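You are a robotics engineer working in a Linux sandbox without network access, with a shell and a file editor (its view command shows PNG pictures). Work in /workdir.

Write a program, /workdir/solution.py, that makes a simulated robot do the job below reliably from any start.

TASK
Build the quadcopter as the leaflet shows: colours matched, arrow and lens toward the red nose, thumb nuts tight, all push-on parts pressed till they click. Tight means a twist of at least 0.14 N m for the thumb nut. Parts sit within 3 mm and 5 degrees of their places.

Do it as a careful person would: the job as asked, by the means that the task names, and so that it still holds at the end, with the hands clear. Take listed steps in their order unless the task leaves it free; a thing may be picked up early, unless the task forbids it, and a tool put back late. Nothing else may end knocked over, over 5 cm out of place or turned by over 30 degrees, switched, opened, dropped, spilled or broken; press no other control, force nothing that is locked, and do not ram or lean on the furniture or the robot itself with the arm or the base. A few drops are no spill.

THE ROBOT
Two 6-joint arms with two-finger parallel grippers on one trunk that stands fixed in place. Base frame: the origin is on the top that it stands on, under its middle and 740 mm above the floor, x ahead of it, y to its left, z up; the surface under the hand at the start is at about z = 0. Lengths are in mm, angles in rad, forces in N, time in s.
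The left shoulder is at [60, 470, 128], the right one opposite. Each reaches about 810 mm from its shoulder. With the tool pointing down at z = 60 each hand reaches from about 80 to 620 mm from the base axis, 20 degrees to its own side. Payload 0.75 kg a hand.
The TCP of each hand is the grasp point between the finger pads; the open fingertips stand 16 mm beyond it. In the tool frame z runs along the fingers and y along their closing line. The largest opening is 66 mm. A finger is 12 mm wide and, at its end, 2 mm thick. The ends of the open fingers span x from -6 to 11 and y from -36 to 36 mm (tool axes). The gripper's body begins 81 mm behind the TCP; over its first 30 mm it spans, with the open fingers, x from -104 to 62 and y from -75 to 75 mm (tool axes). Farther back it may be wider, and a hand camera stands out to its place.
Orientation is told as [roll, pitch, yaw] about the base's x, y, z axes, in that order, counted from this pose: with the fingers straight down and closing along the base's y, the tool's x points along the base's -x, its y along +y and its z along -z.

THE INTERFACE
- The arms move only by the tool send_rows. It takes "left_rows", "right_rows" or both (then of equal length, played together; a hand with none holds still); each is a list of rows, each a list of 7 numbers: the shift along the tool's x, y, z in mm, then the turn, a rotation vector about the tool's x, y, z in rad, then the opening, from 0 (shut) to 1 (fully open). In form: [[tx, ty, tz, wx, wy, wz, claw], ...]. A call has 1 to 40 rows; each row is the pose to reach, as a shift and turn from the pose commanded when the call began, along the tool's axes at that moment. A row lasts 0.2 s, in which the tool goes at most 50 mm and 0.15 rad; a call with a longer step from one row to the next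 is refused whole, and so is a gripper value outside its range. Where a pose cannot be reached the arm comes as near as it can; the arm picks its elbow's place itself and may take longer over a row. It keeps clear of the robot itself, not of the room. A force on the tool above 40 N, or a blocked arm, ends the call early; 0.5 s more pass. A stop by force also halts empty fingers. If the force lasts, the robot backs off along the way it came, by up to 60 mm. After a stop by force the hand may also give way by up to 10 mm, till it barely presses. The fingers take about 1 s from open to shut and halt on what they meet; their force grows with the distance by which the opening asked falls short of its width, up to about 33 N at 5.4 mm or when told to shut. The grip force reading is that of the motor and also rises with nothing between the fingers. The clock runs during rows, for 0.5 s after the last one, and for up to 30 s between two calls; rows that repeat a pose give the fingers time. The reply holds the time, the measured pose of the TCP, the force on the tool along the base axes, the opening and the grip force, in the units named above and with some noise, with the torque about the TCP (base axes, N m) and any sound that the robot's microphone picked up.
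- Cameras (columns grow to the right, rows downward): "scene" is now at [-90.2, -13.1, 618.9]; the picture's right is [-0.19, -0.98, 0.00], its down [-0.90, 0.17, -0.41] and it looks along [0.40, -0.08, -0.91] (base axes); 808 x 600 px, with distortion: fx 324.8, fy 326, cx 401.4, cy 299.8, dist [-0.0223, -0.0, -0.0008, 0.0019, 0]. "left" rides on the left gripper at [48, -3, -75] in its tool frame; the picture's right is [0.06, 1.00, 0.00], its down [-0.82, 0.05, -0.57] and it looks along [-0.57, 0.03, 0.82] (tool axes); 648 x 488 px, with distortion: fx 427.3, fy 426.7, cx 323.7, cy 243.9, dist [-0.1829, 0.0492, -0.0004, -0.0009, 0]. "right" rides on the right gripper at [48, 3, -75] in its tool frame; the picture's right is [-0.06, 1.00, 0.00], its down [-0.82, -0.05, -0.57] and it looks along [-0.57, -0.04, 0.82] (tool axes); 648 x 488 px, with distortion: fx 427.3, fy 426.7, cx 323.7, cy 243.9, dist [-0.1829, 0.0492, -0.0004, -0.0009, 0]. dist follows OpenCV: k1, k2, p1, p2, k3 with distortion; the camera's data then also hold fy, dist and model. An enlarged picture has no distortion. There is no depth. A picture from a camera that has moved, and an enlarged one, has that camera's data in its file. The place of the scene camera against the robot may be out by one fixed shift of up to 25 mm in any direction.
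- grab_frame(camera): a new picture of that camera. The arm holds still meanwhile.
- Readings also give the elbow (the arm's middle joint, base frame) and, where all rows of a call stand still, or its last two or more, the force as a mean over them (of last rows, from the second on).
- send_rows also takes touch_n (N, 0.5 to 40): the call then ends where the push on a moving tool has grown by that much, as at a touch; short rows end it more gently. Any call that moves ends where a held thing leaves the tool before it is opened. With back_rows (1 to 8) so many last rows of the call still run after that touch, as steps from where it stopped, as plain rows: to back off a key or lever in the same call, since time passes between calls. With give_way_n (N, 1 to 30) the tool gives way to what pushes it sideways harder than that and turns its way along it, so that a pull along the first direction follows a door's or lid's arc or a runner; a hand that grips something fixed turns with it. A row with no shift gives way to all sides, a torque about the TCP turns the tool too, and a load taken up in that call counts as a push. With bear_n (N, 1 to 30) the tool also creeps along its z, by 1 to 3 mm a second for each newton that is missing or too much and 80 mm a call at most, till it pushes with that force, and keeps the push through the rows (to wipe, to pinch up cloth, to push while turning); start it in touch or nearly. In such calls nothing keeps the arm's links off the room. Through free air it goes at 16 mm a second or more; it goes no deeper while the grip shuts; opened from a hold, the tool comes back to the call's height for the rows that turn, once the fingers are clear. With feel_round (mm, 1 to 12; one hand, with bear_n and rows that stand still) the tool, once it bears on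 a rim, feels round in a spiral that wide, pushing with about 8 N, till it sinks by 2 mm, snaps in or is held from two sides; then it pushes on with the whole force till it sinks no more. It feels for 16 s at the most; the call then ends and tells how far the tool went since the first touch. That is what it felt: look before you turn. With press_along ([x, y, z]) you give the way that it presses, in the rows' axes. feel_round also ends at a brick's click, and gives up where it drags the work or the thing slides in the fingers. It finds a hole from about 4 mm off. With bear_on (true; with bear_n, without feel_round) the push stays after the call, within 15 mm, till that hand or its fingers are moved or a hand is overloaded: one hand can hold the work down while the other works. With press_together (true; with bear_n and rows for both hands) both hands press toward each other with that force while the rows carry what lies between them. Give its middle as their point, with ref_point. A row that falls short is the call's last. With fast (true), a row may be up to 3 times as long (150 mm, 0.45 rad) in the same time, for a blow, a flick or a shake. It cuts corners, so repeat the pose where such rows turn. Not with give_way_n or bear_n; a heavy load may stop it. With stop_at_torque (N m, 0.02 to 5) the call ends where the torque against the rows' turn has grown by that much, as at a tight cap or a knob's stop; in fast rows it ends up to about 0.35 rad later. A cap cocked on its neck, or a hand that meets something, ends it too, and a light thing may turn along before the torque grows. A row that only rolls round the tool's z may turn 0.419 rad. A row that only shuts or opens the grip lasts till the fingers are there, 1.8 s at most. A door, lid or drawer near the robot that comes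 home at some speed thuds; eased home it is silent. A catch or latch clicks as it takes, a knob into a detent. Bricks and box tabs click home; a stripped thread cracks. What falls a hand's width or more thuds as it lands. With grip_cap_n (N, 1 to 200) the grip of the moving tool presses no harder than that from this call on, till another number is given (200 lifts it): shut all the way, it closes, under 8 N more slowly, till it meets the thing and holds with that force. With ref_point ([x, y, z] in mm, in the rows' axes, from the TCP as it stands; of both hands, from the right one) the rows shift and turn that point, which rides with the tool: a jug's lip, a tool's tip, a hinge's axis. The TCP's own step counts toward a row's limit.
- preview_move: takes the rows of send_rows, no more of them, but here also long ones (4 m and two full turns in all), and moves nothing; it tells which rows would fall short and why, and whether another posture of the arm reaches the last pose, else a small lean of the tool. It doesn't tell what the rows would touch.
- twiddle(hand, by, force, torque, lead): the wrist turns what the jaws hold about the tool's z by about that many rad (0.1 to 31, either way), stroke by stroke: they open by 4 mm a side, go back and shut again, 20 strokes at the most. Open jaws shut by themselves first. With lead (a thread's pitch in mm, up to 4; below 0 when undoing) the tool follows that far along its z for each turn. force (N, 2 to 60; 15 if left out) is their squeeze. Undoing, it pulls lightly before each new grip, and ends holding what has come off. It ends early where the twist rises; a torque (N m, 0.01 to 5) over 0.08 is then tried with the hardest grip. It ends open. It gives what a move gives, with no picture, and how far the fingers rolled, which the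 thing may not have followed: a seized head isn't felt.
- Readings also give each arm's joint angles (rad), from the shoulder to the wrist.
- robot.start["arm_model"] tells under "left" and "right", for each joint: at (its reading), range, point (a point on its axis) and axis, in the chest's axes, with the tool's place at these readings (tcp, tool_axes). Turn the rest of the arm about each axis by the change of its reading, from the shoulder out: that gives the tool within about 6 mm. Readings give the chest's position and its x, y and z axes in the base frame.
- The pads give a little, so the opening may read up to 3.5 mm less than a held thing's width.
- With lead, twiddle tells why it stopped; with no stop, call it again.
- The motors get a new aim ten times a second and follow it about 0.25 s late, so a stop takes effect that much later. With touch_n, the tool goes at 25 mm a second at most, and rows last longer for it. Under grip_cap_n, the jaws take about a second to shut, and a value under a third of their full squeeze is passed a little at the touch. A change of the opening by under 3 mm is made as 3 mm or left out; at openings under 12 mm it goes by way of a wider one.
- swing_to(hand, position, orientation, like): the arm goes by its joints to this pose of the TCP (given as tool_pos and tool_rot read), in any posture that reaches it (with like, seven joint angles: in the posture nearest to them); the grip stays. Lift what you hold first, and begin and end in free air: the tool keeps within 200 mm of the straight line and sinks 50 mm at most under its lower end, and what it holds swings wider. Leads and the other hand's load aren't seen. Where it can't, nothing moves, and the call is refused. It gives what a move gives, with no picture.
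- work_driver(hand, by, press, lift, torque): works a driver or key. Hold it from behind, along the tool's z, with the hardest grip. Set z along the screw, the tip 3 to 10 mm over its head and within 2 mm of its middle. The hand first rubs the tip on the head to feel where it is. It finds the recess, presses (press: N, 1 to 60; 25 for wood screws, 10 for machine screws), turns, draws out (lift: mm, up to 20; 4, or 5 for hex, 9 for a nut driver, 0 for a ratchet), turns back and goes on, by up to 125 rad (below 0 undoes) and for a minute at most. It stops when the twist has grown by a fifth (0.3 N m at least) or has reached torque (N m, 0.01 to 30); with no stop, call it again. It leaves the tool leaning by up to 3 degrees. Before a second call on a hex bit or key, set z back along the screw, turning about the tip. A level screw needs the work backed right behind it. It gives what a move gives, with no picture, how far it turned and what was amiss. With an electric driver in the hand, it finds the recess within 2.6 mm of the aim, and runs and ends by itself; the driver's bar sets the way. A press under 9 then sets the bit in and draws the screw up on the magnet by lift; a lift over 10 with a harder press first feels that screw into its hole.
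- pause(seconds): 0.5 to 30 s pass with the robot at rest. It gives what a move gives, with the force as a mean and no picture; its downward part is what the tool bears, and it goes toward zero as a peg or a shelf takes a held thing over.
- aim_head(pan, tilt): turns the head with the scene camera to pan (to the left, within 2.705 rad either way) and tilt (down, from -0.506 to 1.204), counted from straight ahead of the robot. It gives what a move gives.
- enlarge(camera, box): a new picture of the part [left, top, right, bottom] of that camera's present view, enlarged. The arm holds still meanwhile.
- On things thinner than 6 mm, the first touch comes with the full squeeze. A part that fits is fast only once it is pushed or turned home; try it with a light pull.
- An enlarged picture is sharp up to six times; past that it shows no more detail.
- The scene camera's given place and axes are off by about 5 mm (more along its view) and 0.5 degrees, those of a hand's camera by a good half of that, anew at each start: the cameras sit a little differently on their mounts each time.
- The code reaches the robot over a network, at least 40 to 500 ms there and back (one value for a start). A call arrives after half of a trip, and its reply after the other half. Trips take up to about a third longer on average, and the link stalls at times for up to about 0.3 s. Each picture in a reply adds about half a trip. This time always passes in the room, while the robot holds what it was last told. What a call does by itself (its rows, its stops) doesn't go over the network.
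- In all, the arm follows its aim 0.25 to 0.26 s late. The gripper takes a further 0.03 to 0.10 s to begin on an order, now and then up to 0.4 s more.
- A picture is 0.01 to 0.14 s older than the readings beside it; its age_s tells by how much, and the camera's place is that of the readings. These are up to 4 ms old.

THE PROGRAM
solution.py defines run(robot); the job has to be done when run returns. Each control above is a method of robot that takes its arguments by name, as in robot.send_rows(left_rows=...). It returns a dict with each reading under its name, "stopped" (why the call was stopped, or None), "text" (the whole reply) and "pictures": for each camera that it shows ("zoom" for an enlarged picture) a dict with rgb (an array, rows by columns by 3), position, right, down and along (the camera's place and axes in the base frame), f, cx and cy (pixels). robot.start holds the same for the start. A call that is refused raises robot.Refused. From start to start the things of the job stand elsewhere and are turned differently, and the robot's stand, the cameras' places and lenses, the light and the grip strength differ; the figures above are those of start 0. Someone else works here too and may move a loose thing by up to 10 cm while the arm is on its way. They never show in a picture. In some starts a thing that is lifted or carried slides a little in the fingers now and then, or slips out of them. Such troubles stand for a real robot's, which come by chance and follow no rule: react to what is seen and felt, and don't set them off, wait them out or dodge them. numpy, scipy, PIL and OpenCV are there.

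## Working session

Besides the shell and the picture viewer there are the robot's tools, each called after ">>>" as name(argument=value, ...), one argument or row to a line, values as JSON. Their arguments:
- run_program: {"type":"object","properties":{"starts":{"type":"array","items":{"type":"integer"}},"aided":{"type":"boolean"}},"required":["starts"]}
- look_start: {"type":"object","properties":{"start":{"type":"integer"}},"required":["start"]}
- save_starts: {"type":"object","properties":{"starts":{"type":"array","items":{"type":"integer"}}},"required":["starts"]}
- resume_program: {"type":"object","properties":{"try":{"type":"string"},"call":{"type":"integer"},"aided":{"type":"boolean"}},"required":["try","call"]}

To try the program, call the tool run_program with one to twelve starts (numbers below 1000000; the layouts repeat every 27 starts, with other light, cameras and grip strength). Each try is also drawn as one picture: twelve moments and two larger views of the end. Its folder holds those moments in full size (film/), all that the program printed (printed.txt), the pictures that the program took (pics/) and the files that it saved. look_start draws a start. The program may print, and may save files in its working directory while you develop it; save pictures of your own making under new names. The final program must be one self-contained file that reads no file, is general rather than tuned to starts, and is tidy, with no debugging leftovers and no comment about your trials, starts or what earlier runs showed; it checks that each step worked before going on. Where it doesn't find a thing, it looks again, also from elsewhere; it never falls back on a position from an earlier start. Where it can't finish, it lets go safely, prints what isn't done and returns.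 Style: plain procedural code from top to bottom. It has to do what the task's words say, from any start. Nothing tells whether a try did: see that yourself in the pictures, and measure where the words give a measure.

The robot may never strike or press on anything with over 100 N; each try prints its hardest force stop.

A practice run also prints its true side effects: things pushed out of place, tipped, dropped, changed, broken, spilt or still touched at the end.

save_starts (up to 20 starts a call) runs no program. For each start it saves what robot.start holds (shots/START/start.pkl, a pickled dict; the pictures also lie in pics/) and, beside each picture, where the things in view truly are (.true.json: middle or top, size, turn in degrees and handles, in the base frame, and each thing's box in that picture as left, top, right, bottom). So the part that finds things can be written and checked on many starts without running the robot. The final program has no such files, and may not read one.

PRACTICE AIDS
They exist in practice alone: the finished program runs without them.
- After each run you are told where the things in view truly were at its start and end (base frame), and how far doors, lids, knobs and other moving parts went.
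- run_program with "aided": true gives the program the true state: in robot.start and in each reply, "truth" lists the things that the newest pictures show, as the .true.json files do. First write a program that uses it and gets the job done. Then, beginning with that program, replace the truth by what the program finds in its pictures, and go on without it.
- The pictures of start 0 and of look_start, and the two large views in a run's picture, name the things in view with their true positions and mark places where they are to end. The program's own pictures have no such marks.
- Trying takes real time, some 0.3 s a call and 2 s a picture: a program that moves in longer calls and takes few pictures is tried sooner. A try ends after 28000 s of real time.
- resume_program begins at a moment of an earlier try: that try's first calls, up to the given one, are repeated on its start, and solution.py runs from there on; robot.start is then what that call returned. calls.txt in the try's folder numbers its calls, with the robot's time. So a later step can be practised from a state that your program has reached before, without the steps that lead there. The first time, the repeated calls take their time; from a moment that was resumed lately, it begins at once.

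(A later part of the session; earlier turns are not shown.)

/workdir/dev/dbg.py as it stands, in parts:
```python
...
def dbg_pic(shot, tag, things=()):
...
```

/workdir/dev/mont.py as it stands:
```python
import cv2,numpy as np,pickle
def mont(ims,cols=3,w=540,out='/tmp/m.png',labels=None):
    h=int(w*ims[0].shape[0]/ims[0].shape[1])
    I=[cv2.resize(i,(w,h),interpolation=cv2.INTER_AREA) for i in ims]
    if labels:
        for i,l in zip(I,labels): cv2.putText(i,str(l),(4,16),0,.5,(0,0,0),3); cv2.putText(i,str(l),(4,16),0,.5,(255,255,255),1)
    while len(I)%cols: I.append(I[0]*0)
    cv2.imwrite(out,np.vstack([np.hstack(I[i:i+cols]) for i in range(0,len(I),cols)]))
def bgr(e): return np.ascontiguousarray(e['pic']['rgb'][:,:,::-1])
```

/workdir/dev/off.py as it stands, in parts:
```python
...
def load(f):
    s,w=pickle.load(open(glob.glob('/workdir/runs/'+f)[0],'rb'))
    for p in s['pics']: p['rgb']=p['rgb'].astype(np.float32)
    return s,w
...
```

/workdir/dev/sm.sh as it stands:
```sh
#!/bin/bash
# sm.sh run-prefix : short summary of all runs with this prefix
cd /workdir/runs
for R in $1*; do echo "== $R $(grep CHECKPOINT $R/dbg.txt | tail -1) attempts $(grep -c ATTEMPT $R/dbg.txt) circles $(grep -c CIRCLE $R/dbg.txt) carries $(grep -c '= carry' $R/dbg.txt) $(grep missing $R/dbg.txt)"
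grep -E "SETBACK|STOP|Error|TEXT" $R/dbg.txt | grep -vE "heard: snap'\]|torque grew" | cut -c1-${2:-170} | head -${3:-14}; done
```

```bash
cd /workdir/runs/045_start8; grep -n "fetch nut 2 1.4 right" dbg.txt; awk '/fetch nut 2 1.4 right/{f=1} f{print; n++} n>130{exit}' dbg.txt | cut -c1-220; ls | head -100 | tr '\n' ' '; cat /workdir/dev/dbg.py
```

```text
341:[679] ===== fetch nut 2 1.4 right lean 0.0 [ 391.49 -117.52    6.57]
[679] ===== fetch nut 2 1.4 right lean 0.0 [ 391.49 -117.52    6.57]
[682]   match nut [(0.43, 5)]
[682]   observe nut 0.55 [ 0.71  0.01  0.   -0.41 -0.16 -1.13]
[682]   observe canopy 0.81 [-0.45 -0.33  1.25 -0.2   0.13 -0.21]
[686]   observe nut 0.53 [-0.09  0.06 -0.55  0.16 -0.42 -0.37]
[689] closed 18.3 33.3 [-1.45 -0.75  0.89  0.34 -0.46  0.14]
[692] grip nut q 0.58 1 change [-0.78  0.05  0.51 -0.01 -0.3  -0.01] open 18.3
[694] grip nut q 0.67 1 change [ 0.37 -0.07 -0.15  0.03  0.97  0.01] open 18.3
[694]   observe body 0.41 [ 0.4   1.08  0.83  0.52  0.27 -0.06]
[694] seat moved [ 0.48  0.77  0.57  0.17  0.09 -0.05]
[698] grip nut q 0.56 1 change [-0.57  0.03  0.27 -0.01 -1.74  0.  ] open 18.3
[698]   observe body 0.34 [ 1.11 -0.68 -0.81 -0.39 -0.89  0.81]
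[698] seat moved [ 0.49 -0.12 -0.4  -0.13 -0.26  0.33]
[705] at mouth [-0.11  0.57  0.84  0.23 -0.02  0.04]
[706]    lower 9.44 [-0.41 -0.43  9.74]
[707]    lower 7.74 [0.02 0.27 9.38]
[708]    lower 6.04 [0.82 0.93 8.81]
[709]    nudge [ 0.4  -2.17  3.87]
[710]    lower 2.17 [ 0.8  -0.65  3.89]
[711]    lower 0.47 [1.48 1.04 3.88]
[712]    nudge [1.61 1.13 3.89]
[712] ATTEMPT nut (0, 0) height 3.89
[714]       twist 0.03 0.1 j6 2.84 tip z 8.5
[714] STROKE 0 twist 0.0
[719]   observe body 0.32 [ 1.2   2.24 -0.4   1.63  0.02 -0.61]
[719] drone turned -0.53 nut 0.58 [-0.04  0.51  5.08]
[722] SETBACK nut 2 the right hand is held up
[722] CHECKPOINT setback cpu 37 real 797
[729]   observe body 0.3 [ 0.37  0.73 -0.45  0.36 -0.63  0.38]
[729] CHECK nut False q 0.5 off seat [ 0.14 -0.16  2.11  0.13  0.01  0.48]
[736]   observe body 0.44 [ 0.31  0.22  0.75 -0.94  0.21 -0.58]
[736] drone turned -0.58 nut 0.21 [-0.16  1.05 -0.15]
[738]   observe body 0.37 [ 0.02 -0.3   0.12 -0.7   0.04 -0.05]
[738] CHECK nut False q 0.57 off seat [ 0.54 -0.67  4.6  -0.61 -0.03 -0.87]
[738] SETBACK nut 2 the nut does not sit right
[738] CHECKPOINT setback cpu 38 real 809
[740] ===== fetch nut 2 1.4 left lean 0.0 [249.14  51.2   32.17]
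[744]   observe nut 0.14 [ 10.39  15.37 -14.32   4.9   13.75   7.25]
[744] SETBACK nut 2 the nut is not where it was
[744] CHECKPOINT setback cpu 39 real 816
[791] SETBACK nut 2 the nut is nowhere to be seen
[791] CHECKPOINT setback cpu 45 real 872
[791] ===== fetch nut 2 2.7 right lean 0.0 [ 592.64 -278.66    6.51]
[796]   match nut [(0.41, -8)]
[796]   observe nut 0.51 [-0.9  -1.11 -0.38 -0.29  0.21 -0.16]
[800]   observe nut 0.56 [-0.1  -0.7  -0.54 -0.39  0.15 -0.19]
[804] closed 18.1 33.1 [ 0.43  0.71  1.43  0.22 -0.13  0.04]
[807] grip nut q 0.58 1 change [-0.19 -0.03  0.31 -0.01  0.25  0.  ] open 18.1
[810] grip nut q 0.69 1 change [ 0.15 -0.02  0.15  0.04  0.74 -0.01] open 18.1
[810]   observe body 0.38 [ 0.05  0.32  0.71  0.57  0.13 -0.2 ]
[810] seat moved [ 0.17 -0.03  0.52  0.14  0.03 -0.15]
[814] grip nut q 0.6 1 change [-0.02  0.08 -0.38 -0.07 -0.95  0.01] open 18.1
[814]   observe body 0.33 [ 0.41 -0.71 -0.69 -0.42 -0.88  0.88]
[814] seat moved [-0.02 -0.1  -0.31 -0.14 -0.23  0.35]
[819] SETBACK nut 2 the right hand is held up
[819] CHECKPOINT setback cpu 46 real 904
[823] grip nut q 0.7 1 change [-0.24 -0.08  0.48  0.03  0.33 -0.01] open 18.1
[832]   match nut [(0.34, -8)]
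[832]   observe nut 0.53 [-0.37 -0.74 -1.33 -0.5   0.42 -4.81]
[832] ===== fetch nut 2 1.5 right lean 0.0 [ 189.17 -121.62    6.51]
[836]   match nut [(0.35, -1)]
[836]   observe nut 0.53 [ 0.08  0.78  1.54 -0.43  0.36  1.05]
[840]   observe nut 0.54 [-0.43 -0.25  0.19  0.36  0.27 -2.41]
[843] closed 18.3 32.8 [ 0.78  0.36  1.4   0.07 -0.18  0.18]
[846] grip nut q 0.57 1 change [ 0.04  0.04  0.63  0.   -0.14  0.  ] open 18.3
[849] grip nut q 0.67 1 change [ 0.16 -0.05  0.08  0.02  1.1  -0.02] open 18.3
[849]   observe body 0.38 [ 0.17  0.83  0.57  0.52  0.14 -0.06]
[849] seat moved [ 0.22  0.55  0.39  0.14  0.03 -0.04]
[853] grip nut q 0.57 1 change [-0.36  0.02  0.02 -0.04 -1.77  0.01] open 18.3
[853]   observe body 0.35 [ 0.52 -0.81 -0.82 -0.3  -0.8   0.9 ]
[853] seat moved [ 0.1  -0.19 -0.38 -0.11 -0.21  0.35]
[858] SETBACK nut 2 the right hand is held up
[858] CHECKPOINT setback cpu 47 real 947
[863] grip nut q 0.63 1 change [-0.18 -0.05 -0.1  -0.02 -0.42  0.02] open 18.1
[873]   match nut [(0.45, 1)]
[873]   observe nut 0.54 [-0.27 -0.29 -0.1  -0.12 -0.07  0.94]
[873] ===== fetch nut 2 1.5 right lean 0.0 [ 191.28 -118.91    6.52]
[876]   match nut [(0.44, -3)]
[876]   observe nut 0.55 [ 0.63  0.41 -0.22 -0.57 -0.28  0.67]
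[876]   observe purple propeller 0.5 [-0.34  1.13  0.2   1.94 -0.21 -0.25]
[880]   observe nut 0.53 [-0.24  0.38  0.05  0.22 -0.42 -0.54]
[883] closed 18.1 32.8 [ 0.74 -0.05  0.47  0.01  0.17 -0.26]
[886] grip nut q 0.58 1 change [ 0.06  0.07  0.25  0.01 -0.24 -0.  ] open 18.1
[888] grip nut q 0.7 1 change [ 0.24 -0.08  0.03  0.04  1.15 -0.01] open 18.1
[888]   observe body 0.36 [ 0.19  0.41  0.65  0.5   0.22 -0.08]
[888] seat moved [ 0.26  0.13  0.42  0.11  0.06 -0.04]
[892] grip nut q 0.55 1 change [-0.26  0.03 -0.05 -0.03 -1.32  0.01] open 18.1
[892]   observe body 0.35 [ 0.55 -0.62 -0.69 -0.37 -0.62  0.83]
[892] seat moved [ 0.18 -0.11 -0.43 -0.15 -0.19  0.37]
[897] SETBACK nut 2 the right hand is held up
[897] CHECKPOINT setback cpu 50 real 991
[902] grip nut q 0.66 1 change [-0.26 -0.03  0.16 -0.04 -0.69  0.  ] open 18.1
[911]   match nut [(0.46, 7)]
[911]   observe nut 0.56 [-0.36 -0.37 -0.96 -0.21 -0.34  3.46]
[911] ===== fetch nut 2 1.5 right lean 0.0 [ 189.47 -119.71    6.51]
[914]   match nut [(0.46, 0)]
[914]   observe nut 0.55 [ 0.3   0.46  0.65 -0.66  0.24  0.91]
[914]   observe purple propeller 0.45 [-0.55  1.23  0.57  1.89  0.16 -0.47]
[918]   observe nut 0.53 [-0.07  0.24  0.33  0.49 -0.41 -0.16]
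[922] closed 18.1 32.7 [-0.35  1.06  0.63  0.54 -0.3  -0.09]
[925] grip nut q 0.6 1 change [ 0.16  0.01  0.31 -0.02 -1.09 -0.  ] open 18.1
[927] grip nut q 0.61 1 change [-0.15 -0.03  0.66  0.02  1.06 -0.  ] open 18.1
[927]   observe body 0.38 [ 0.46  0.81  1.32  0.14  0.22 -0.05]
[927] seat moved [ 0.51  0.6   0.85  0.05  0.06 -0.03]
[931] grip nut q 0.58 1 change [ 0.24  0.01 -0.81 -0.04 -1.22  0.01] open 18.1
[931]   observe body 0.35 [ 0.64 -0.32 -0.92 -0.27 -0.53  0.85]
[931] seat moved [ 0.27  0.13 -0.61 -0.09 -0.16  0.37]
[936] SETBACK nut 2 the right hand is held up
[936] CHECKPOINT setback cpu 52 real 1028
[940] grip nut q 0.65 1 change [-0.38 -0.01  0.49 -0.   -0.37  0.01] open 18.1
[949]   match nut [(0.47, 5)]
[949]   observe nut 0.55 [-0.2  -0.44 -1.02 -0.5  -0.35  4.13]
[949] ===== fetch nut 2 1.5 right lean 0.0 [ 188.96 -119.93    6.51]
[952]   match nut [(0.44, 3)]
[952]   observe nut 0.54 [ 0.28  0.64  0.43 -0.33 -0.08  0.98]
[952]   observe purple propeller 0.47 [-0.54  1.24  0.86  1.59  0.16 -0.51]
[956]   observe nut 0.53 [-0.02  0.41  0.24  0.1  -0.2  -0.71]
[959] closed 18.1 33.3 [-0.3  -1.02 -0.46  0.45 -0.27  0.27]
[962] grip nut q 0.6 1 change [ 0.01  0.01  0.18 -0.01 -0.08 -0.01] open 18.1
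[964] grip nut q 0.73 1 change [ 0.24 -0.02  0.11 -0.03  1.38  0.02] open 18.1
[964]   observe body 0.39 [0.49 1.03 0.72 0.37 0.26 0.05]
[964] seat moved [0.51 0.81 0.45 0.12 0.06 0.03]
[968] grip nut q 0.57 1 change [-0.55  0.    0.16 -0.   -2.17 -0.  ] open 18.1
[968]   observe body 0.35 [ 0.61 -0.44 -0.89 -0.1  -0.59  0.81]
[968] seat moved [ 0.28 -0.02 -0.56 -0.04 -0.18  0.38]
[973] SETBACK nut 2 the right hand is held up
[973] CHECKPOINT setback cpu 54 real 1061
[978] grip nut q 0.68 1 change [-0.12 -0.05 -0.08  0.06 -0.23  0.01] open 18.1
[987]   match nut [(0.46, 1)]
[987]   observe nut 0.55 [-0.16 -0.05 -0.76 -0.32  0.14 -1.5 ]
calls.txt ck0030_survey.pkl ck0137_arm0.pkl ck0183_arm1.pkl ck0230_setback.pkl ck0281_arm2.pkl ck0333_arm3.pkl ck0386_deckNone.pkl ck0501_nut0.pkl ck0679_nut1.pkl ck0722_setback.pkl ck0738_setback.pkl ck0744_setback.pkl ck0791_setback.pkl ck0819_setback.pkl ck0858_setback.pkl ck0897_setback.pkl ck0936_setback.pkl ck0973_setback.pkl d0005_lookout.jpg d0007_lookout.jpg d0009_lookout.jpg d0011_lookout.jpg d0013_lookout.jpg d0015_lookout.jpg d0020_lookout.jpg d0022_lookout.jpg d0024_lookout.jpg d0026_lookout.jpg d0028_lookout.jpg d0030_lookout.jpg d0034_look1.jpg d0038_look2.jpg d0045_held.jpg d0056_down.jpg d0060_look1.jpg d0064_look2.jpg d0073_held.jpg d0086_down.jpg d0090_look1.jpg d0094_look2.jpg d0102_held.jpg d0105_seat.jpg d0109_seat.jpg d0137_check.jpg d0141_look1.jpg d0145_look2.jpg d0153_held.jpg d0156_seat.jpg d0160_seat.jpg d0183_check.jpg d0186_look1.jpg d0190_look2.jpg d0198_held.jpg d0200_seat.jpg d0204_seat.jpg d0230_check.jpg d0236_look1.jpg d0240_look2.jpg d0250_held.jpg d0252_seat.jpg d0256_seat.jpg d0281_check.jpg d0284_look1.jpg d0288_look2.jpg d0301_held.jpg d0305_seat.jpg d0309_seat.jpg d0333_check.jpg d0337_look1.jpg d0341_look2.jpg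 d0348_held.jpg d0351_seat.jpg d0356_seat.jpg d0386_check.jpg d0391_look1.jpg d0395_look2.jpg d0404_held.jpg d0407_seat.jpg d0411_seat.jpg d0429_nut.jpg d0440_nut.jpg d0451_nut.jpg d0462_nut.jpg d0474_nut.jpg d0486_nut.jpg d0501_check.jpg d0504_look1.jpg d0508_look2.jpg d0514_held.jpg d0516_seat.jpg d0520_seat.jpg d0537_nut.jpg d0549_nut.jpg d0561_nut.jpg d0573_nut.jpg d0585_nut.jpg d0597_nut.jpg d0609_nut.jpg d0622_nut.jpg import pickle, time, os
np.set_printoptions(precision=2, suppress=True, linewidth=200)
DBG = dict(calls=0, n=0, f=None, t0=time.time())
def say(*a):
    if DBG['f'] is None: DBG['f'] = open('dbg.txt', 'w')
    print(f"[{DBG['calls']}]", *[np.round(x, 2) if isinstance(x, (float, np.floating)) else x for x in a], file=DBG['f'], flush=True)
class Proxy:
    def __init__(s, r): s.r = r; s.start = r.start; s.Refused = r.Refused
    def __getattr__(s, name):
        f = getattr(s.r, name)
        def call(**k):
            DBG['calls'] += 1
            out = f(**k)
            if out.get('truth'): DBG['truth'] = out['truth']
            if name not in ('grab_frame', 'enlarge'):
                import re
                odd = [l for l in out['text'].split('\n') if not re.match(r'(time|stops so far|left_|right_|chest|head pan|truth|every row|left joints allow|right joints allow)', l) and l.strip()]
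                if odd or out['stopped']: say(name, 'TEXT', out['stopped'], odd)
                if out['stopped'] and 'torque' not in out['stopped'] and 'twist' not in out['stopped']:
                    h = 'left' if 'left_rows' in k else 'right'
                    say('   STOP', h, out[h + '_tool_pos'], out[h + '_tool_rot'], out[h + '_wrist_force'], out[h + '_joint angles'], 'rows', len(k.get(h + '_rows', [])))
            return out
        return call
def dbg_reply(w, hand, reply, expected):
    if DBG.get('verbose'):
        say('   ', hand[0], 'tip', apply(true_tool(w, hand), TIP), 'dq', (joint_reading(w, hand) - expected) * 1000, 'F', reply[hand + '_wrist_force'], 'T', reply[hand + '_ft_torque'], 'open', reply[hand + '_opening'], reply[hand + '_grasp_force'])
def dbg_pic(shot, tag, things=()):
    ims = []
    for pic in shot['pics']:
        I = np.ascontiguousarray(np.clip(pic['rgb'], 0, 255).astype(np.uint8)[:, :, ::-1])
        V = inv(shot['camera'])
        for k, (solids, T) in enumerate(things):
            r = outline(pic, solids, V @ T, [(s, V @ t) for j, (s, t) in enumerate(things) if j != k] + [(shot['jaws'], V @ shot['tool'])], 7)
            for q in to_pixels(pic, r['rays']): cv2.circle(I, (int(round(q[0] * 4)), int(round(q[1] * 4))), 4, ((255, 255, 0), (255, 0, 255), (0, 255, 255))[k % 3], -1, cv2.LINE_AA, 2)
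        ims.append(cv2.resize(I, (648, 488), interpolation=cv2.INTER_AREA))
    cv2.imwrite(f"d{DBG['calls']:04d}_{tag}.jpg", np.hstack(ims), [cv2.IMWRITE_JPEG_QUALITY, 85])
def checkpoint(w, tag):
    say('CHECKPOINT', tag, 'cpu', round(time.process_time()), 'real', round(time.time() - DBG['t0']))
    pickle.dump((DBG['calls'], {k: ({a: b for a, b in v.items() if a not in ('pictures', 'truth')} if k == 'reply' else v) for k, v in w.items() if k not in ('robot', 'lens')}), open(f"ck{DBG['calls']:04d}_{tag}.pkl", 'wb'))
def restore(robot, path):
    DBG['calls'], w = pickle.load(open(path, 'rb')); w['robot'] = robot
    w['lens'] = {h: picture(robot.r.grab_frame(camera=h)['pictures'][h]) for h in HANDS}; DBG['calls'] += 2
    return w
def deg(step): return np.r_[step[:3], np.degrees(step[3:])]
def dump(w, shot, tag):
    s = dict(shot, pics=[dict(p, rgb=p['rgb'].astype(np.uint8)) for p in shot['pics']])
    pickle.dump((s, {k: v for k, v in w.items() if k not in ('robot', 'lens', 'reply')}), open(f"s{DBG['calls']:04d}_{tag}.pkl", 'wb'))
```

```bash
cd /workdir/dev; cat v.py; python v.py 045_start8 0698_seat 0719_nut 0729_check 0736_nut 0738_check 0744_look
```

```text
import sys,glob,cv2,numpy as np,os
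# v.py RUN pat [pat...] : stack debug pictures
run=sorted(glob.glob(f'/workdir/runs/{sys.argv[1]}*'))[-1]
F=[f for p in sys.argv[2:] for f in sorted(glob.glob(f'{run}/d*{p}*.jpg'))]
I=[]
for f in F:
    a=cv2.imread(f)
    if a.shape[1]<1296: a=np.hstack([a,a*0])
    a=cv2.resize(a,None,fx=.7,fy=.7,interpolation=cv2.INTER_AREA) if len(F)>2 else a
    cv2.putText(a,os.path.basename(f),(4,16),0,.55,(0,0,0),3); cv2.putText(a,os.path.basename(f),(4,16),0,.55,(255,255,255),1); I.append(a)
c=2 if len(I)>2 else 1
while len(I)%c: I.append(I[0]*0)
cv2.imwrite('/tmp/m.png',np.vstack([np.hstack(I[i:i+c]) for i in range(0,len(I),c)]))
```

View /tmp/m.png

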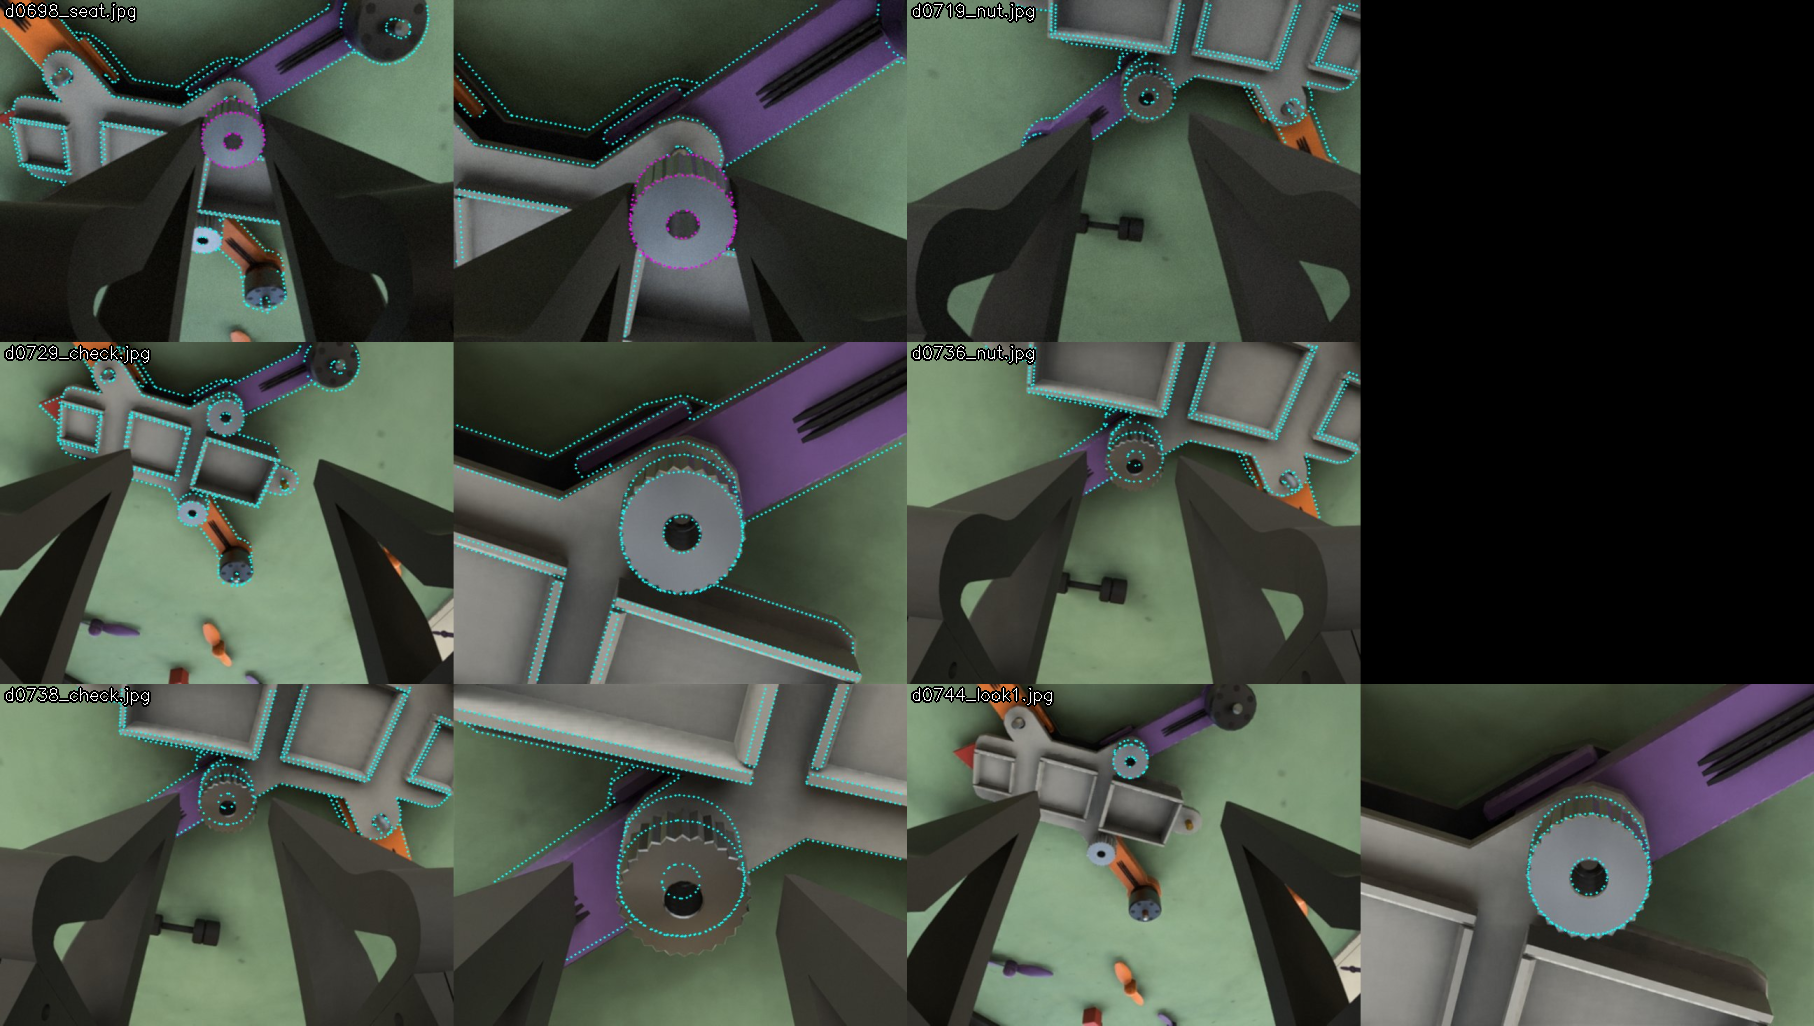

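```bash
cd /workdir/runs/045_start16; awk '/fetch battery/{f=1} f{print; n++} n>60{exit}' dbg.txt | cut -c1-220; grep -B22 -A12 "hand is held up" dbg.txt | cut -c1-200; cd /workdir/dev; ./sm.sh 045
```

```text
[1092] ===== fetch battery None 0.7 left lean 0.0 [169.82 178.29  13.02]
[1096]   match battery [(0.6, 0), (0.46, 179)]
[1096]   observe battery 0.73 [ 0.07 -0.48  1.78 -0.14  0.1  -0.06]
[1100]   observe battery 0.7 [-0.56 -0.03  1.08 -0.14  0.11  0.08]
[1106] closed 28.9 32.4 [-0.41 -0.49  0.52  0.39  0.19 -0.02]
[1109] grip battery q 0.46 1 change [ 0.34  0.07 -0.21 -0.09  0.28  0.14] open 28.9
[1112] grip battery q 0.45 15 change [ -8.32   0.84   6.95   0.37 -13.15  -0.32] open 28.9
[1112]   observe body 0.48 [ 0.55  0.31  0.16 -0.64 -0.35  0.09]
[1112] base 0.53 [ 0.22  0.14  0.11 -0.    0.03 -0.18]
[1112] seat moved [ 0.65  0.72  0.13 -0.2  -0.1  -0.13]
[1116] grip battery q 0.51 15 change [-0.2  -0.02  0.2  -0.01 -0.19  0.17] open 28.9
[1116]   observe body 0.44 [ 0.15 -0.42  0.23 -0.32 -0.79 -0.12]
[1116] base 0.41 [ 0.09  0.04  0.22 -0.01  0.15 -0.31]
[1116] seat moved [-0.05  0.06  0.3  -0.14 -0.08 -0.4 ]
[1120] at mouth [-0.09  0.   -1.4  -0.14 -0.04  0.05]
[1121]    lower 9.4 [0.16 0.74 9.99]
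[1122]    lower 7.7 [-0.66 -0.5   8.71]
[1123]    lower 6.0 [-0.79 -0.28  5.89]
[1124]    lower 4.3 [-0.8  -0.28  5.68]
[1125]    lower 2.6 [-0.7  -0.85  5.5 ]
[1126]    nudge [-3.79  0.11  0.91]
[1127]    lower -0.79 [-1.55  0.42 -0.89]
[1128]    lower -2.49 [-0.96 -0.65 -2.6 ]
[1129]    lower -4.19 [-0.86 -0.98 -2.69]
[1129] ATTEMPT battery (0, 0) height -2.69
[1130]    pressed 9 -1.91 [-0.6, 8.4, 12.7]
[1131]    pressed 13 -2.08 [1.7, -0.5, 18.5]
[1132]    pressed 17 -2.39 [3.2, -2.0, 24.0]
[1133]    pressed 20 -2.68 [1.1, 7.7, 22.4]
[1134]    pressed 23 -3.04 [0.5, 9.0, 24.4]
[1140]   observe body 0.33 [-0.7   0.59 -0.58 -0.29  0.1  -0.08]
[1140] CHECK battery False q 0.47 off seat [ 1.27  0.81  5.91  2.94 -3.1  -0.09]
[1140] SETBACK battery None the battery does not sit right
[1140] CHECKPOINT setback cpu 59 real 1312
[1142] ===== fetch battery None 0.7 right lean 0.0 [177.49 -21.17  39.81]
[1147] SETBACK battery None the battery is not where it was
[1147] CHECKPOINT setback cpu 60 real 1317
[1206] SETBACK battery None the battery is nowhere to be seen
[1206] CHECKPOINT setback cpu 66 real 1380
[1260] SETBACK battery None the battery is nowhere to be seen
[1260] CHECKPOINT setback cpu 71 real 1430
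[1320] SETBACK battery None the battery is nowhere to be seen
[1320] CHECKPOINT setback cpu 77 real 1486
[1374] SETBACK battery None the battery is nowhere to be seen
[1374] CHECKPOINT setback cpu 83 real 1535
[1428] SETBACK battery None the battery is nowhere to be seen
[1428] CHECKPOINT setback cpu 88 real 1586
[1488] SETBACK battery None the battery is nowhere to be seen
[1488] CHECKPOINT setback cpu 94 real 1644
[1548] SETBACK battery None the battery is nowhere to be seen
[1548] CHECKPOINT setback cpu 100 real 1701
[378]   observe body 0.56 [ 0.29 -0.29 -0.54  0.24 -0.14  0.07]
[378] drone turned 0.06 nut 0.48 [ 0.02 -0.06  4.6 ]
[384]       twist 0.01 0.04 j6 2.84 tip z 6.38
[384] STROKE 1 twist 0.0
[389]   observe body 0.56 [-0.78  0.53 -0.29  0.28 -0.05 -0.43]
[389] drone turned -0.43 nut 0.49 [0.16 0.09 4.77]
[396]       twist -0.02 0.03 j6 2.84 tip z 5.52
[396] STROKE 2 twist 0.0
[401]   observe body 0.48 [-0.52 -0.37  0.09  0.03  0.14 -0.13]
[401] drone turned -0.12 nut 0.46 [0.61 0.04 4.37]
[408]       twist 0.0 0.02 j6 2.84 tip z 5.96
[408] STROKE 3 twist 0.0
[413]   observe body 0.42 [ 0.11  0.79  0.32  0.07 -0.25 -0.56]
[413] drone turned -0.57 nut 0.48 [0.65 0.11 3.91]
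[422]       twist -0.01 0.08 j6 2.84 tip z 6.12
[422] STROKE 4 twist 0.0
[427]   observe body 0.47 [-0.25  1.01  0.01  0.1   0.01  0.07]
[427] drone turned 0.07 nut 0.53 [0.43 0.16 3.01]
[433]       twist -0.04 0.02 j6 2.84 tip z 6.29
[433] STROKE 5 twist 0.0
[438]   observe body 0.44 [-0.55 -0.76  0.26  0.03 -0.29 -0.21]
[438] drone turned -0.23 nut 0.52 [ 0.58 -0.2   1.95]
[441] SETBACK nut 0 the right hand is held up
[441] CHECKPOINT setback cpu 29 real 418
[448]   observe body 0.39 [-0.14  0.63  0.3   0.37  0.19 -0.06]
[448] CHECK nut False q 0.51 off seat [ 0.16 -0.31 -0.42 -0.    1.14 -0.43]
[455]   observe body 0.6 [-0.46 -0.    0.24 -0.49  0.13  0.19]
[455] drone turned 0.15 nut 0.61 [ 0.5  -0.39  0.54]
[460]       twist 0.03 0.06 j6 2.84 tip z 6.69
[460] STROKE 0 twist 0.0
[465]   observe body 0.61 [-0.28  0.67 -0.15 -0.81  0.45  0.24]
[465] drone turned 0.11 nut 0.67 [ 0.47 -0.68  1.15]
[471] send_rows TEXT stopped in row 17 (left hand): the torque grew by the amount asked; the commanded pose is now the measured one ['stopped in row 17 (left hand): the torque grew by the amount asked
[472]       twist 0.0 0.13 j6 1.13 tip z 5.54
[473]       twist 0.21 0.4 j6 1.2 tip z 5.12
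== 045_start10 [1629] CHECKPOINT propeller3 cpu 89 real 1794 attempts 19 circles 3 carries 4 [30] missing []
[1225] SETBACK antenna None the antenna is not made out in the fingers
[1259] SETBACK antenna None the antenna is not made out in the fingers
[1292] SETBACK antenna None the antenna is not made out in the fingers
[1323] SETBACK antenna None the antenna is not made out in the fingers
[1355] SETBACK antenna None the antenna is not made out in the fingers
== 045_start12 [1448] CHECKPOINT propeller3 cpu 80 real 1534 attempts 19 circles 5 carries 5 [30] missing []
[802] SETBACK nut 2 the drone is not where it was
== 045_start14 [1392] CHECKPOINT propeller3 cpu 78 real 1499 attempts 18 circles 1 carries 5 [30] missing []
[346] SETBACK deck None the deck is not where it was
[352] SETBACK deck None the deck is not where it was
== 045_start15 [1448] CHECKPOINT propeller3 cpu 79 real 1507 attempts 18 circles 1 carries 7 [30] missing []
== 045_start16 [1548] CHECKPOINT setback cpu 100 real 1701 attempts 13 circles 2 carries 2 [30] missing []
[441] SETBACK nut 0 the right hand is held up
[1140] SETBACK battery None the battery does not sit right
[1147] SETBACK battery None the battery is not where it was
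[1206] SETBACK battery None the battery is nowhere to be seen
[1260] SETBACK battery None the battery is nowhere to be seen
[1320] SETBACK battery None the battery is nowhere to be seen
[1374] SETBACK battery None the battery is nowhere to be seen
[1428] SETBACK battery None the battery is nowhere to be seen
[1488] SETBACK battery None the battery is nowhere to be seen
[1548] SETBACK battery None the battery is nowhere to be seen
== 045_start17 [1558] CHECKPOINT propeller3 cpu 88 real 1610 attempts 22 circles 8 carries 7 [29] missing []
[1462] SETBACK propeller 2 the purple propeller is not where it was
[1467] SETBACK propeller 2 the purple propeller is not where it was
== 045_start8 [973] CHECKPOINT setback cpu 54 real 1061 attempts 9 circles 0 carries 2 [30] missing []
[230] SETBACK arm 2 the purple arm does not sit right
[722] SETBACK nut 2 the right hand is held up
[738] SETBACK nut 2 the nut does not sit right
[744] SETBACK nut 2 the nut is not where it was
[791] SETBACK nut 2 the nut is nowhere to be seen
[819] SETBACK nut 2 the right hand is held up
[858] SETBACK nut 2 the right hand is held up
[897] SETBACK nut 2 the right hand is held up
[936] SETBACK nut 2 the right hand is held up
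[973] SETBACK nut 2 the right hand is held up
== 045_start9 [1399] CHECKPOINT propeller3 cpu 81 real 1480 attempts 20 circles 3 carries 5 [30] missing []
[91] SETBACK arm 0 the camera is not where it was
[1030] SETBACK camera None the camera lies otherwise than it did
[1121] SETBACK antenna None the antenna is not where it was
```

```bash
cd /workdir/dev; python v.py 045_start16 1109_held 1112_seat 1116_seat 1140_check 0438_nut 1147_look; cp /tmp/m.png /tmp/m1.png; grep -E "grip antenna|fetch antenna|carry antenna|closed" ../runs/045_start10/dbg.txt | tail -32; ls ../runs/045_start10 | grep -E "^(s|d12[0-9])"
```

```text
[1225] grip antenna q 0.22 15 change [ 0.64 -0.56 -2.61  0.78 -1.15  0.02] open 12.6
[1229] grip antenna q 0.94 1 change [-0.16 -0.16  0.55  0.22  0.09  0.02] open 12.6
[1238] ===== fetch antenna None 0.6 left lean 0.0 [210.08 140.49  23.01]
[1254] closed 12.6 33.5 [ 0.35 -0.17 -0.39  0.44  0.16  0.34]
[1257] grip antenna q 0.91 1 change [ 0.08  0.21 -0.34 -0.19 -0.19  0.  ] open 12.6
[1259] grip antenna q 0.21 15 change [ 0.54 -0.28 -1.27  0.22 -0.47 -0.01] open 12.6
[1263] grip antenna q 0.94 1 change [-0.2  -0.06  0.65  0.04  0.14  0.03] open 12.6
[1273] ===== fetch antenna None 0.6 left lean 0.0 [210.94 138.98  23.01]
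[1287] closed 12.6 32.8 [-0.13 -0.24  0.27  0.49  0.21  0.27]
[1290] grip antenna q 0.86 1 change [ 0.17  0.43 -0.34 -0.45 -0.11  0.  ] open 12.6
[1292] grip antenna q 0.26 15 change [-0.17 -0.11  0.41  0.4   0.28 -0.02] open 12.6
[1296] grip antenna q 0.97 1 change [-0.17 -0.11  0.53  0.08  0.07 -0.01] open 12.6
[1305] ===== fetch antenna None 0.6 left lean 0.0 [209.99 140.17  23.01]
[1318] closed 12.6 33.3 [ 0.22  0.61 -2.14 -0.64 -0.01 -0.14]
[1321] grip antenna q 0.93 1 change [ 0.39 -0.04 -0.66  0.1  -0.22 -0.  ] open 12.6
[1323] grip antenna q 0.28 15 change [-0.1  -0.12 -0.1   0.   -0.13 -0.01] open 12.6
[1327] grip antenna q 0.97 1 change [-0.15 -0.01  0.85  0.06  0.19 -0.01] open 12.6
[1337] ===== fetch antenna None 0.6 left lean 0.0 [209.92 140.81  23.  ]
[1350] closed 12.6 33.0 [ 0.05 -0.11 -0.55 -0.43 -0.   -0.01]
[1353] grip antenna q 0.87 1 change [ 0.23 -0.69 -0.79  0.9  -0.27  0.02] open 12.6
[1355] grip antenna q 0.2 15 change [-2.76  0.47 14.49 -0.95 -6.39 -0.06] open 12.6
[1359] grip antenna q 0.95 1 change [-0.17  0.14  0.53 -0.24  0.09 -0.01] open 12.6
[1368] ===== fetch antenna None 0.6 left lean 0.0 [209.64 140.76  23.01]
[1380] closed 12.6 33.4 [ 0.23  0.12  0.23  0.44  0.04 -0.16]
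[1383] grip antenna q 0.88 1 change [ 0.11  0.68 -0.15 -0.74 -0.24 -0.  ] open 12.6
[1385] grip antenna q 0.34 15 change [-0.59  0.06  2.59  0.75  1.98 -0.01] open 12.6
[1389] grip antenna q 0.66 1 change [ 0.55 -0.18 -2.49 -0.6  -1.9  -0.01] open 12.6
[1425] closed 13.8 33.0 [ 0.35 -0.12  0.37  0.32 -0.45  0.04]
[1470] closed 13.8 33.1 [-0.2   0.1  -0.31  0.44 -0.25  0.07]
[1521] closed 14.1 33.2 [ 0.6  -0.38  0.58 -0.1   0.09  0.11]
[1569] closed 13.8 33.5 [-0.02 -0.29  2.37  0.15  0.11  0.18]
[1596] closed 13.8 33.1 [ 1.01 -0.81  1.64  0.33  0.24  0.12]
d1206_down.jpg
d1209_look1.jpg
d1213_look2.jpg
d1223_held.jpg
d1238_down.jpg
d1241_look1.jpg
d1245_look2.jpg
d1257_held.jpg
d1273_down.jpg
d1276_look1.jpg
d1280_look2.jpg
d1290_held.jpg
s1225_badgrip.pkl
s1259_badgrip.pkl
s1292_badgrip.pkl
s1323_badgrip.pkl
s1355_badgrip.pkl
solution.py
```

View /tmp/m1.png

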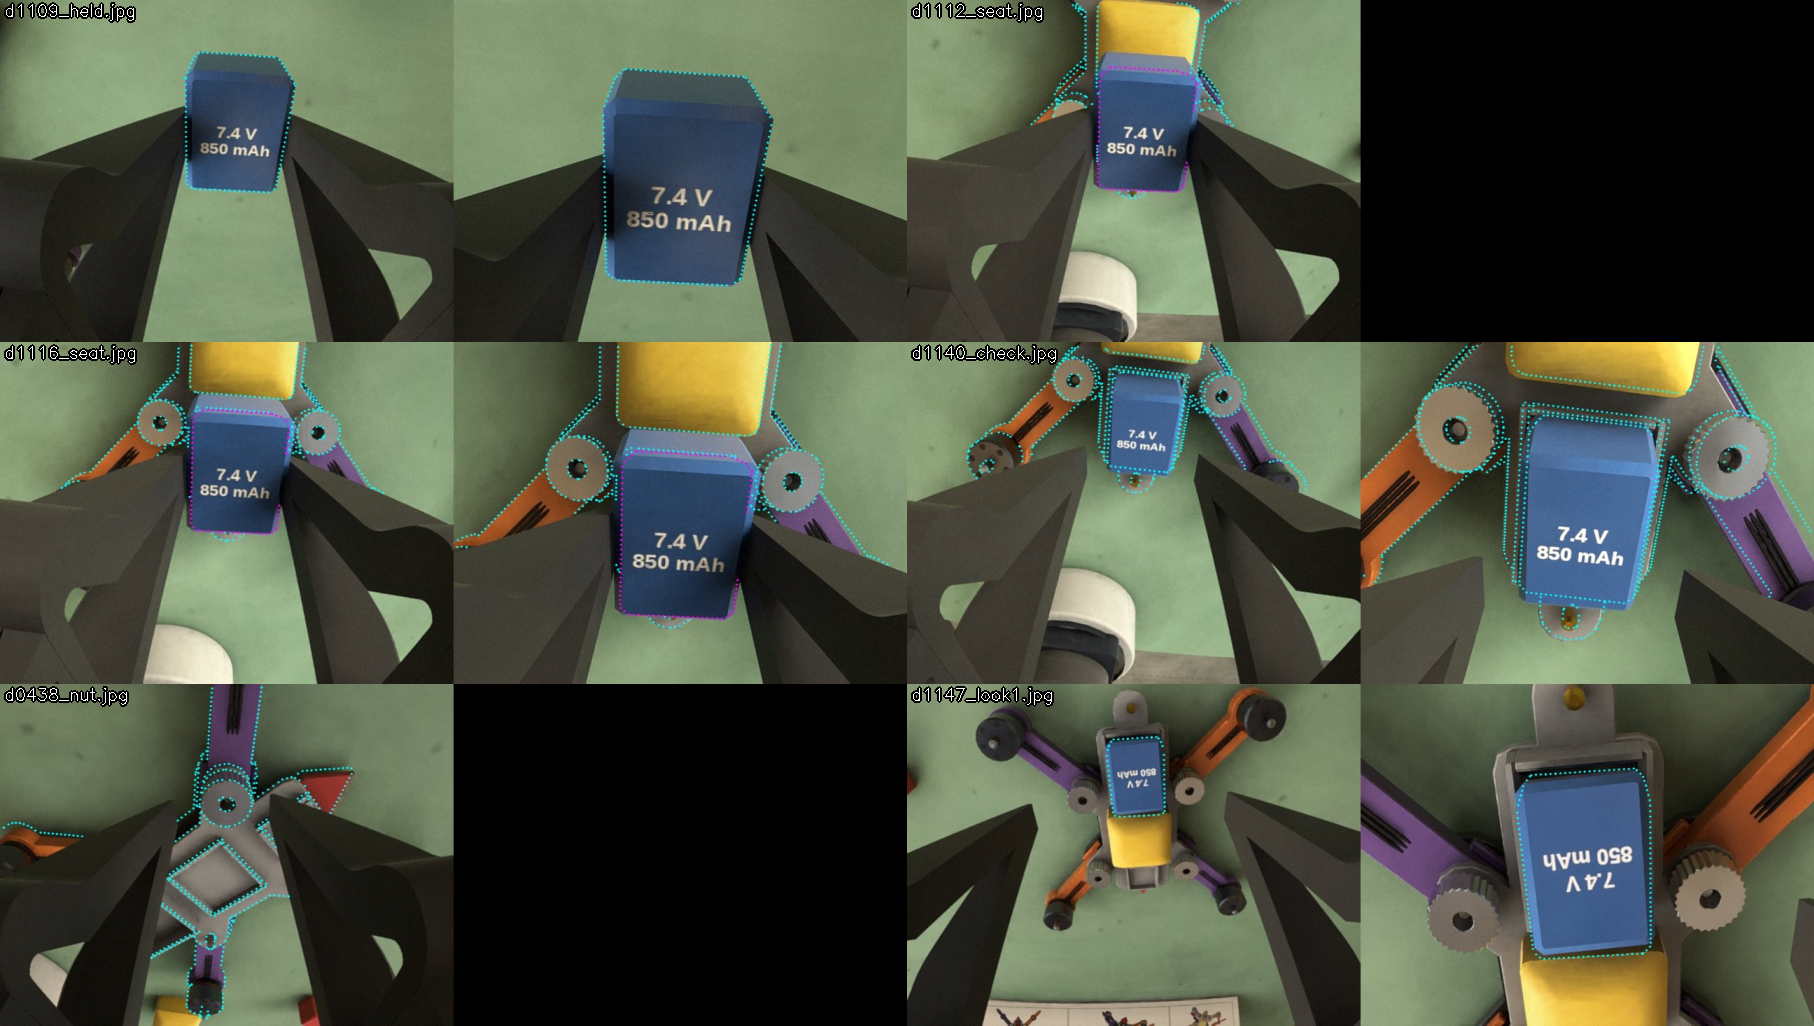

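```bash
cd /workdir/dev; cat off.py; cat > t1.py <<'E'
exec(open('/workdir/dev/off.py').read())
I=[]
for n in ('045_start10/s1225*','045_start10/s1355*','043_start11/s1360*'):
    shot,w=load(n)
    part=w['held'][shot['hand']]
    dbg_pic(shot,'x',[(part['solids'],shot['tool']@part['grip'])])
    a=cv2.imread('d0000_x.jpg'); I.append(a[:,:648] if a.shape[1]>648 else a)
cv2.imwrite('/tmp/m.png',np.hstack(I))
E
python t1.py
```

```text
import sys; sys.path.insert(0,"/workdir/dev")
import pickle,glob,time,json
exec(open('/workdir/dev/src.py').read()+open('/workdir/dev/dbg.py').read())
from mont import mont
np.set_printoptions(precision=2,suppress=True,linewidth=170)
def camT(p):
    T=np.eye(4); R=np.array([p['right'],p['down'],p['along']]).T; u,_,v=np.linalg.svd(R); T[:3,:3]=u@v; T[:3,3]=p['position']; return T
def toolT(r,h):
    T=np.eye(4); T[:3,:3]=Rotation.from_euler('xyz',r[h+'_tool_rot']).as_matrix()@np.diag([-1.,1,-1]); T[:3,3]=r[h+'_tool_pos']; return T
def draw(pic,solids,T,others=(),img=None,col=(255,255,0)):
    I=np.ascontiguousarray(np.clip(pic['rgb'],0,255).astype(np.uint8)[:,:,::-1]) if img is None else img
    r=outline(pic,solids,T,others,3)
    for q in to_pixels(pic,r['rays']): cv2.circle(I,(int(round(q[0]*4)),int(round(q[1]*4))),3,col,-1,cv2.LINE_AA,2)
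    return I
NAMES={'drone body':'body','motor arm':'arm','top deck':'deck','flight controller':'controller','canopy':'canopy','battery pack':'battery','drone camera':'camera','antenna':'antenna','propeller':'propeller','thumb nut':'nut'}
def truth_of(L):
    out=[]
    for e in L:
        for t in e['truth'] or []:
            if t['name'] in NAMES and not any(o['name']==t['name'] and np.hypot(*np.subtract(o['centre'],t['centre'])[:2])<3 for o in out): out.append(t)
    return out
def mounts(L):
    M={}
    for e in L[:2]:
        h=e['cam']; a=picture(e['pic']); a['gain']=white_balance(a['rgb']); N=inv(camT(e['pic']))@toolT(e['r'],h)
        T,q,n,_=fit([a],np.eye(4),fingers(66,'black'),N,[3,3,3,.004,.004,.004],(),(40,25,14,6,3)); M[h]=inv(T)
    return M
def shot_of(e,M):
    h=e['cam']; a=picture(e['pic']); a['gain']=white_balance(a['rgb']); tool=toolT(e['r'],h)
    F=fingers(e['r'][h+'_opening'])
    return dict(pics=[a],camera=tool@M[h],hidden=hidden_pixels(a,[(F,inv(M[h]))]),tool=tool,others=[(F,tool)])
PARTS=[new_part(k,c) for k,c,n in KIT]

def load(f):
    s,w=pickle.load(open(glob.glob('/workdir/runs/'+f)[0],'rb'))
    for p in s['pics']: p['rgb']=p['rgb'].astype(np.float32)
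    return s,w
def say(*a): print(*[np.round(x, 2) if isinstance(x, (float, np.floating)) else x for x in a])
```

View /tmp/m.png

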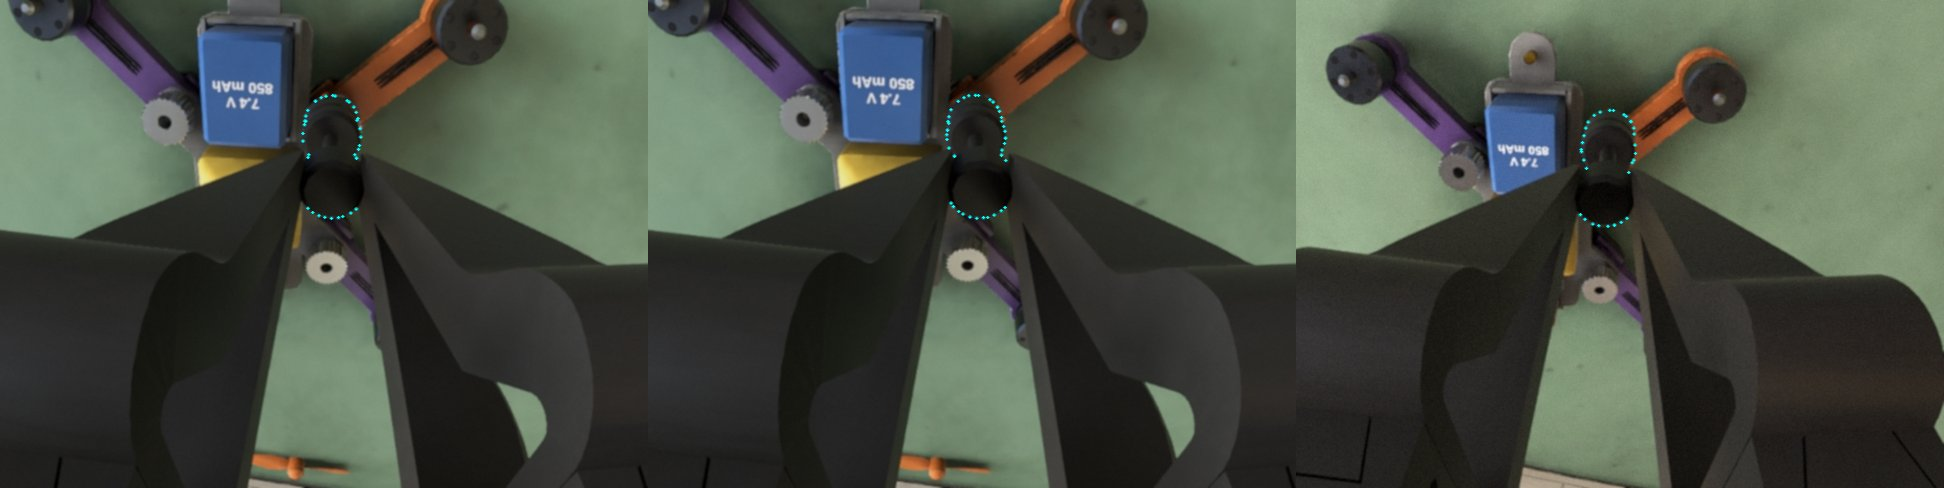

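```bash
cd /workdir/runs/045_start16; sed -n 436,443p calls.txt | cut -c1-700; sed -n 717,724p ../045_start8/calls.txt | cut -c1-700; cat /workdir/dev/x20.py /workdir/dev/mk.sh
```

```text
436 647.9 s send_rows
437 652.1 s send_rows
438 652.4 s grab_frame
439 653.9 s send_rows
440 655.1 s send_rows
441 656.3 s send_rows
442 658.3 s send_rows
443 659.6 s send_rows
717 1243.0 s send_rows
718 1246.2 s send_rows
719 1246.6 s grab_frame
720 1248.4 s send_rows
721 1249.8 s send_rows
722 1251.1 s send_rows
723 1253.5 s send_rows
724 1254.9 s send_rows
def run(robot):
    robot = Proxy(robot)
    if RESUME:
        w = restore(robot, RESUME)
        if 'setback' in RESUME:
            try: recover(w)
            except Setback as e: say('SETBACK in first recover', e); recover(w)
    else:
        w = new_world(robot)
    build(w)
    finish(w)
#!/bin/bash
# dev build: mk.sh main.py [resume checkpoint]
cd /workdir/dev
cat src.py dbg.py > ../solution.py
echo "RESUME = '$2'" >> ../solution.py
cat $1 >> ../solution.py
cat >> ../solution.py <<'E2'
_run = run
def run(robot):
    try: _run(robot)
    except Exception as e:
        import traceback; say(traceback.format_exc()); print('EXCEPTION', repr(e)[:200])
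E2
python -m py_compile ../solution.py && rm -rf ../__pycache__
```

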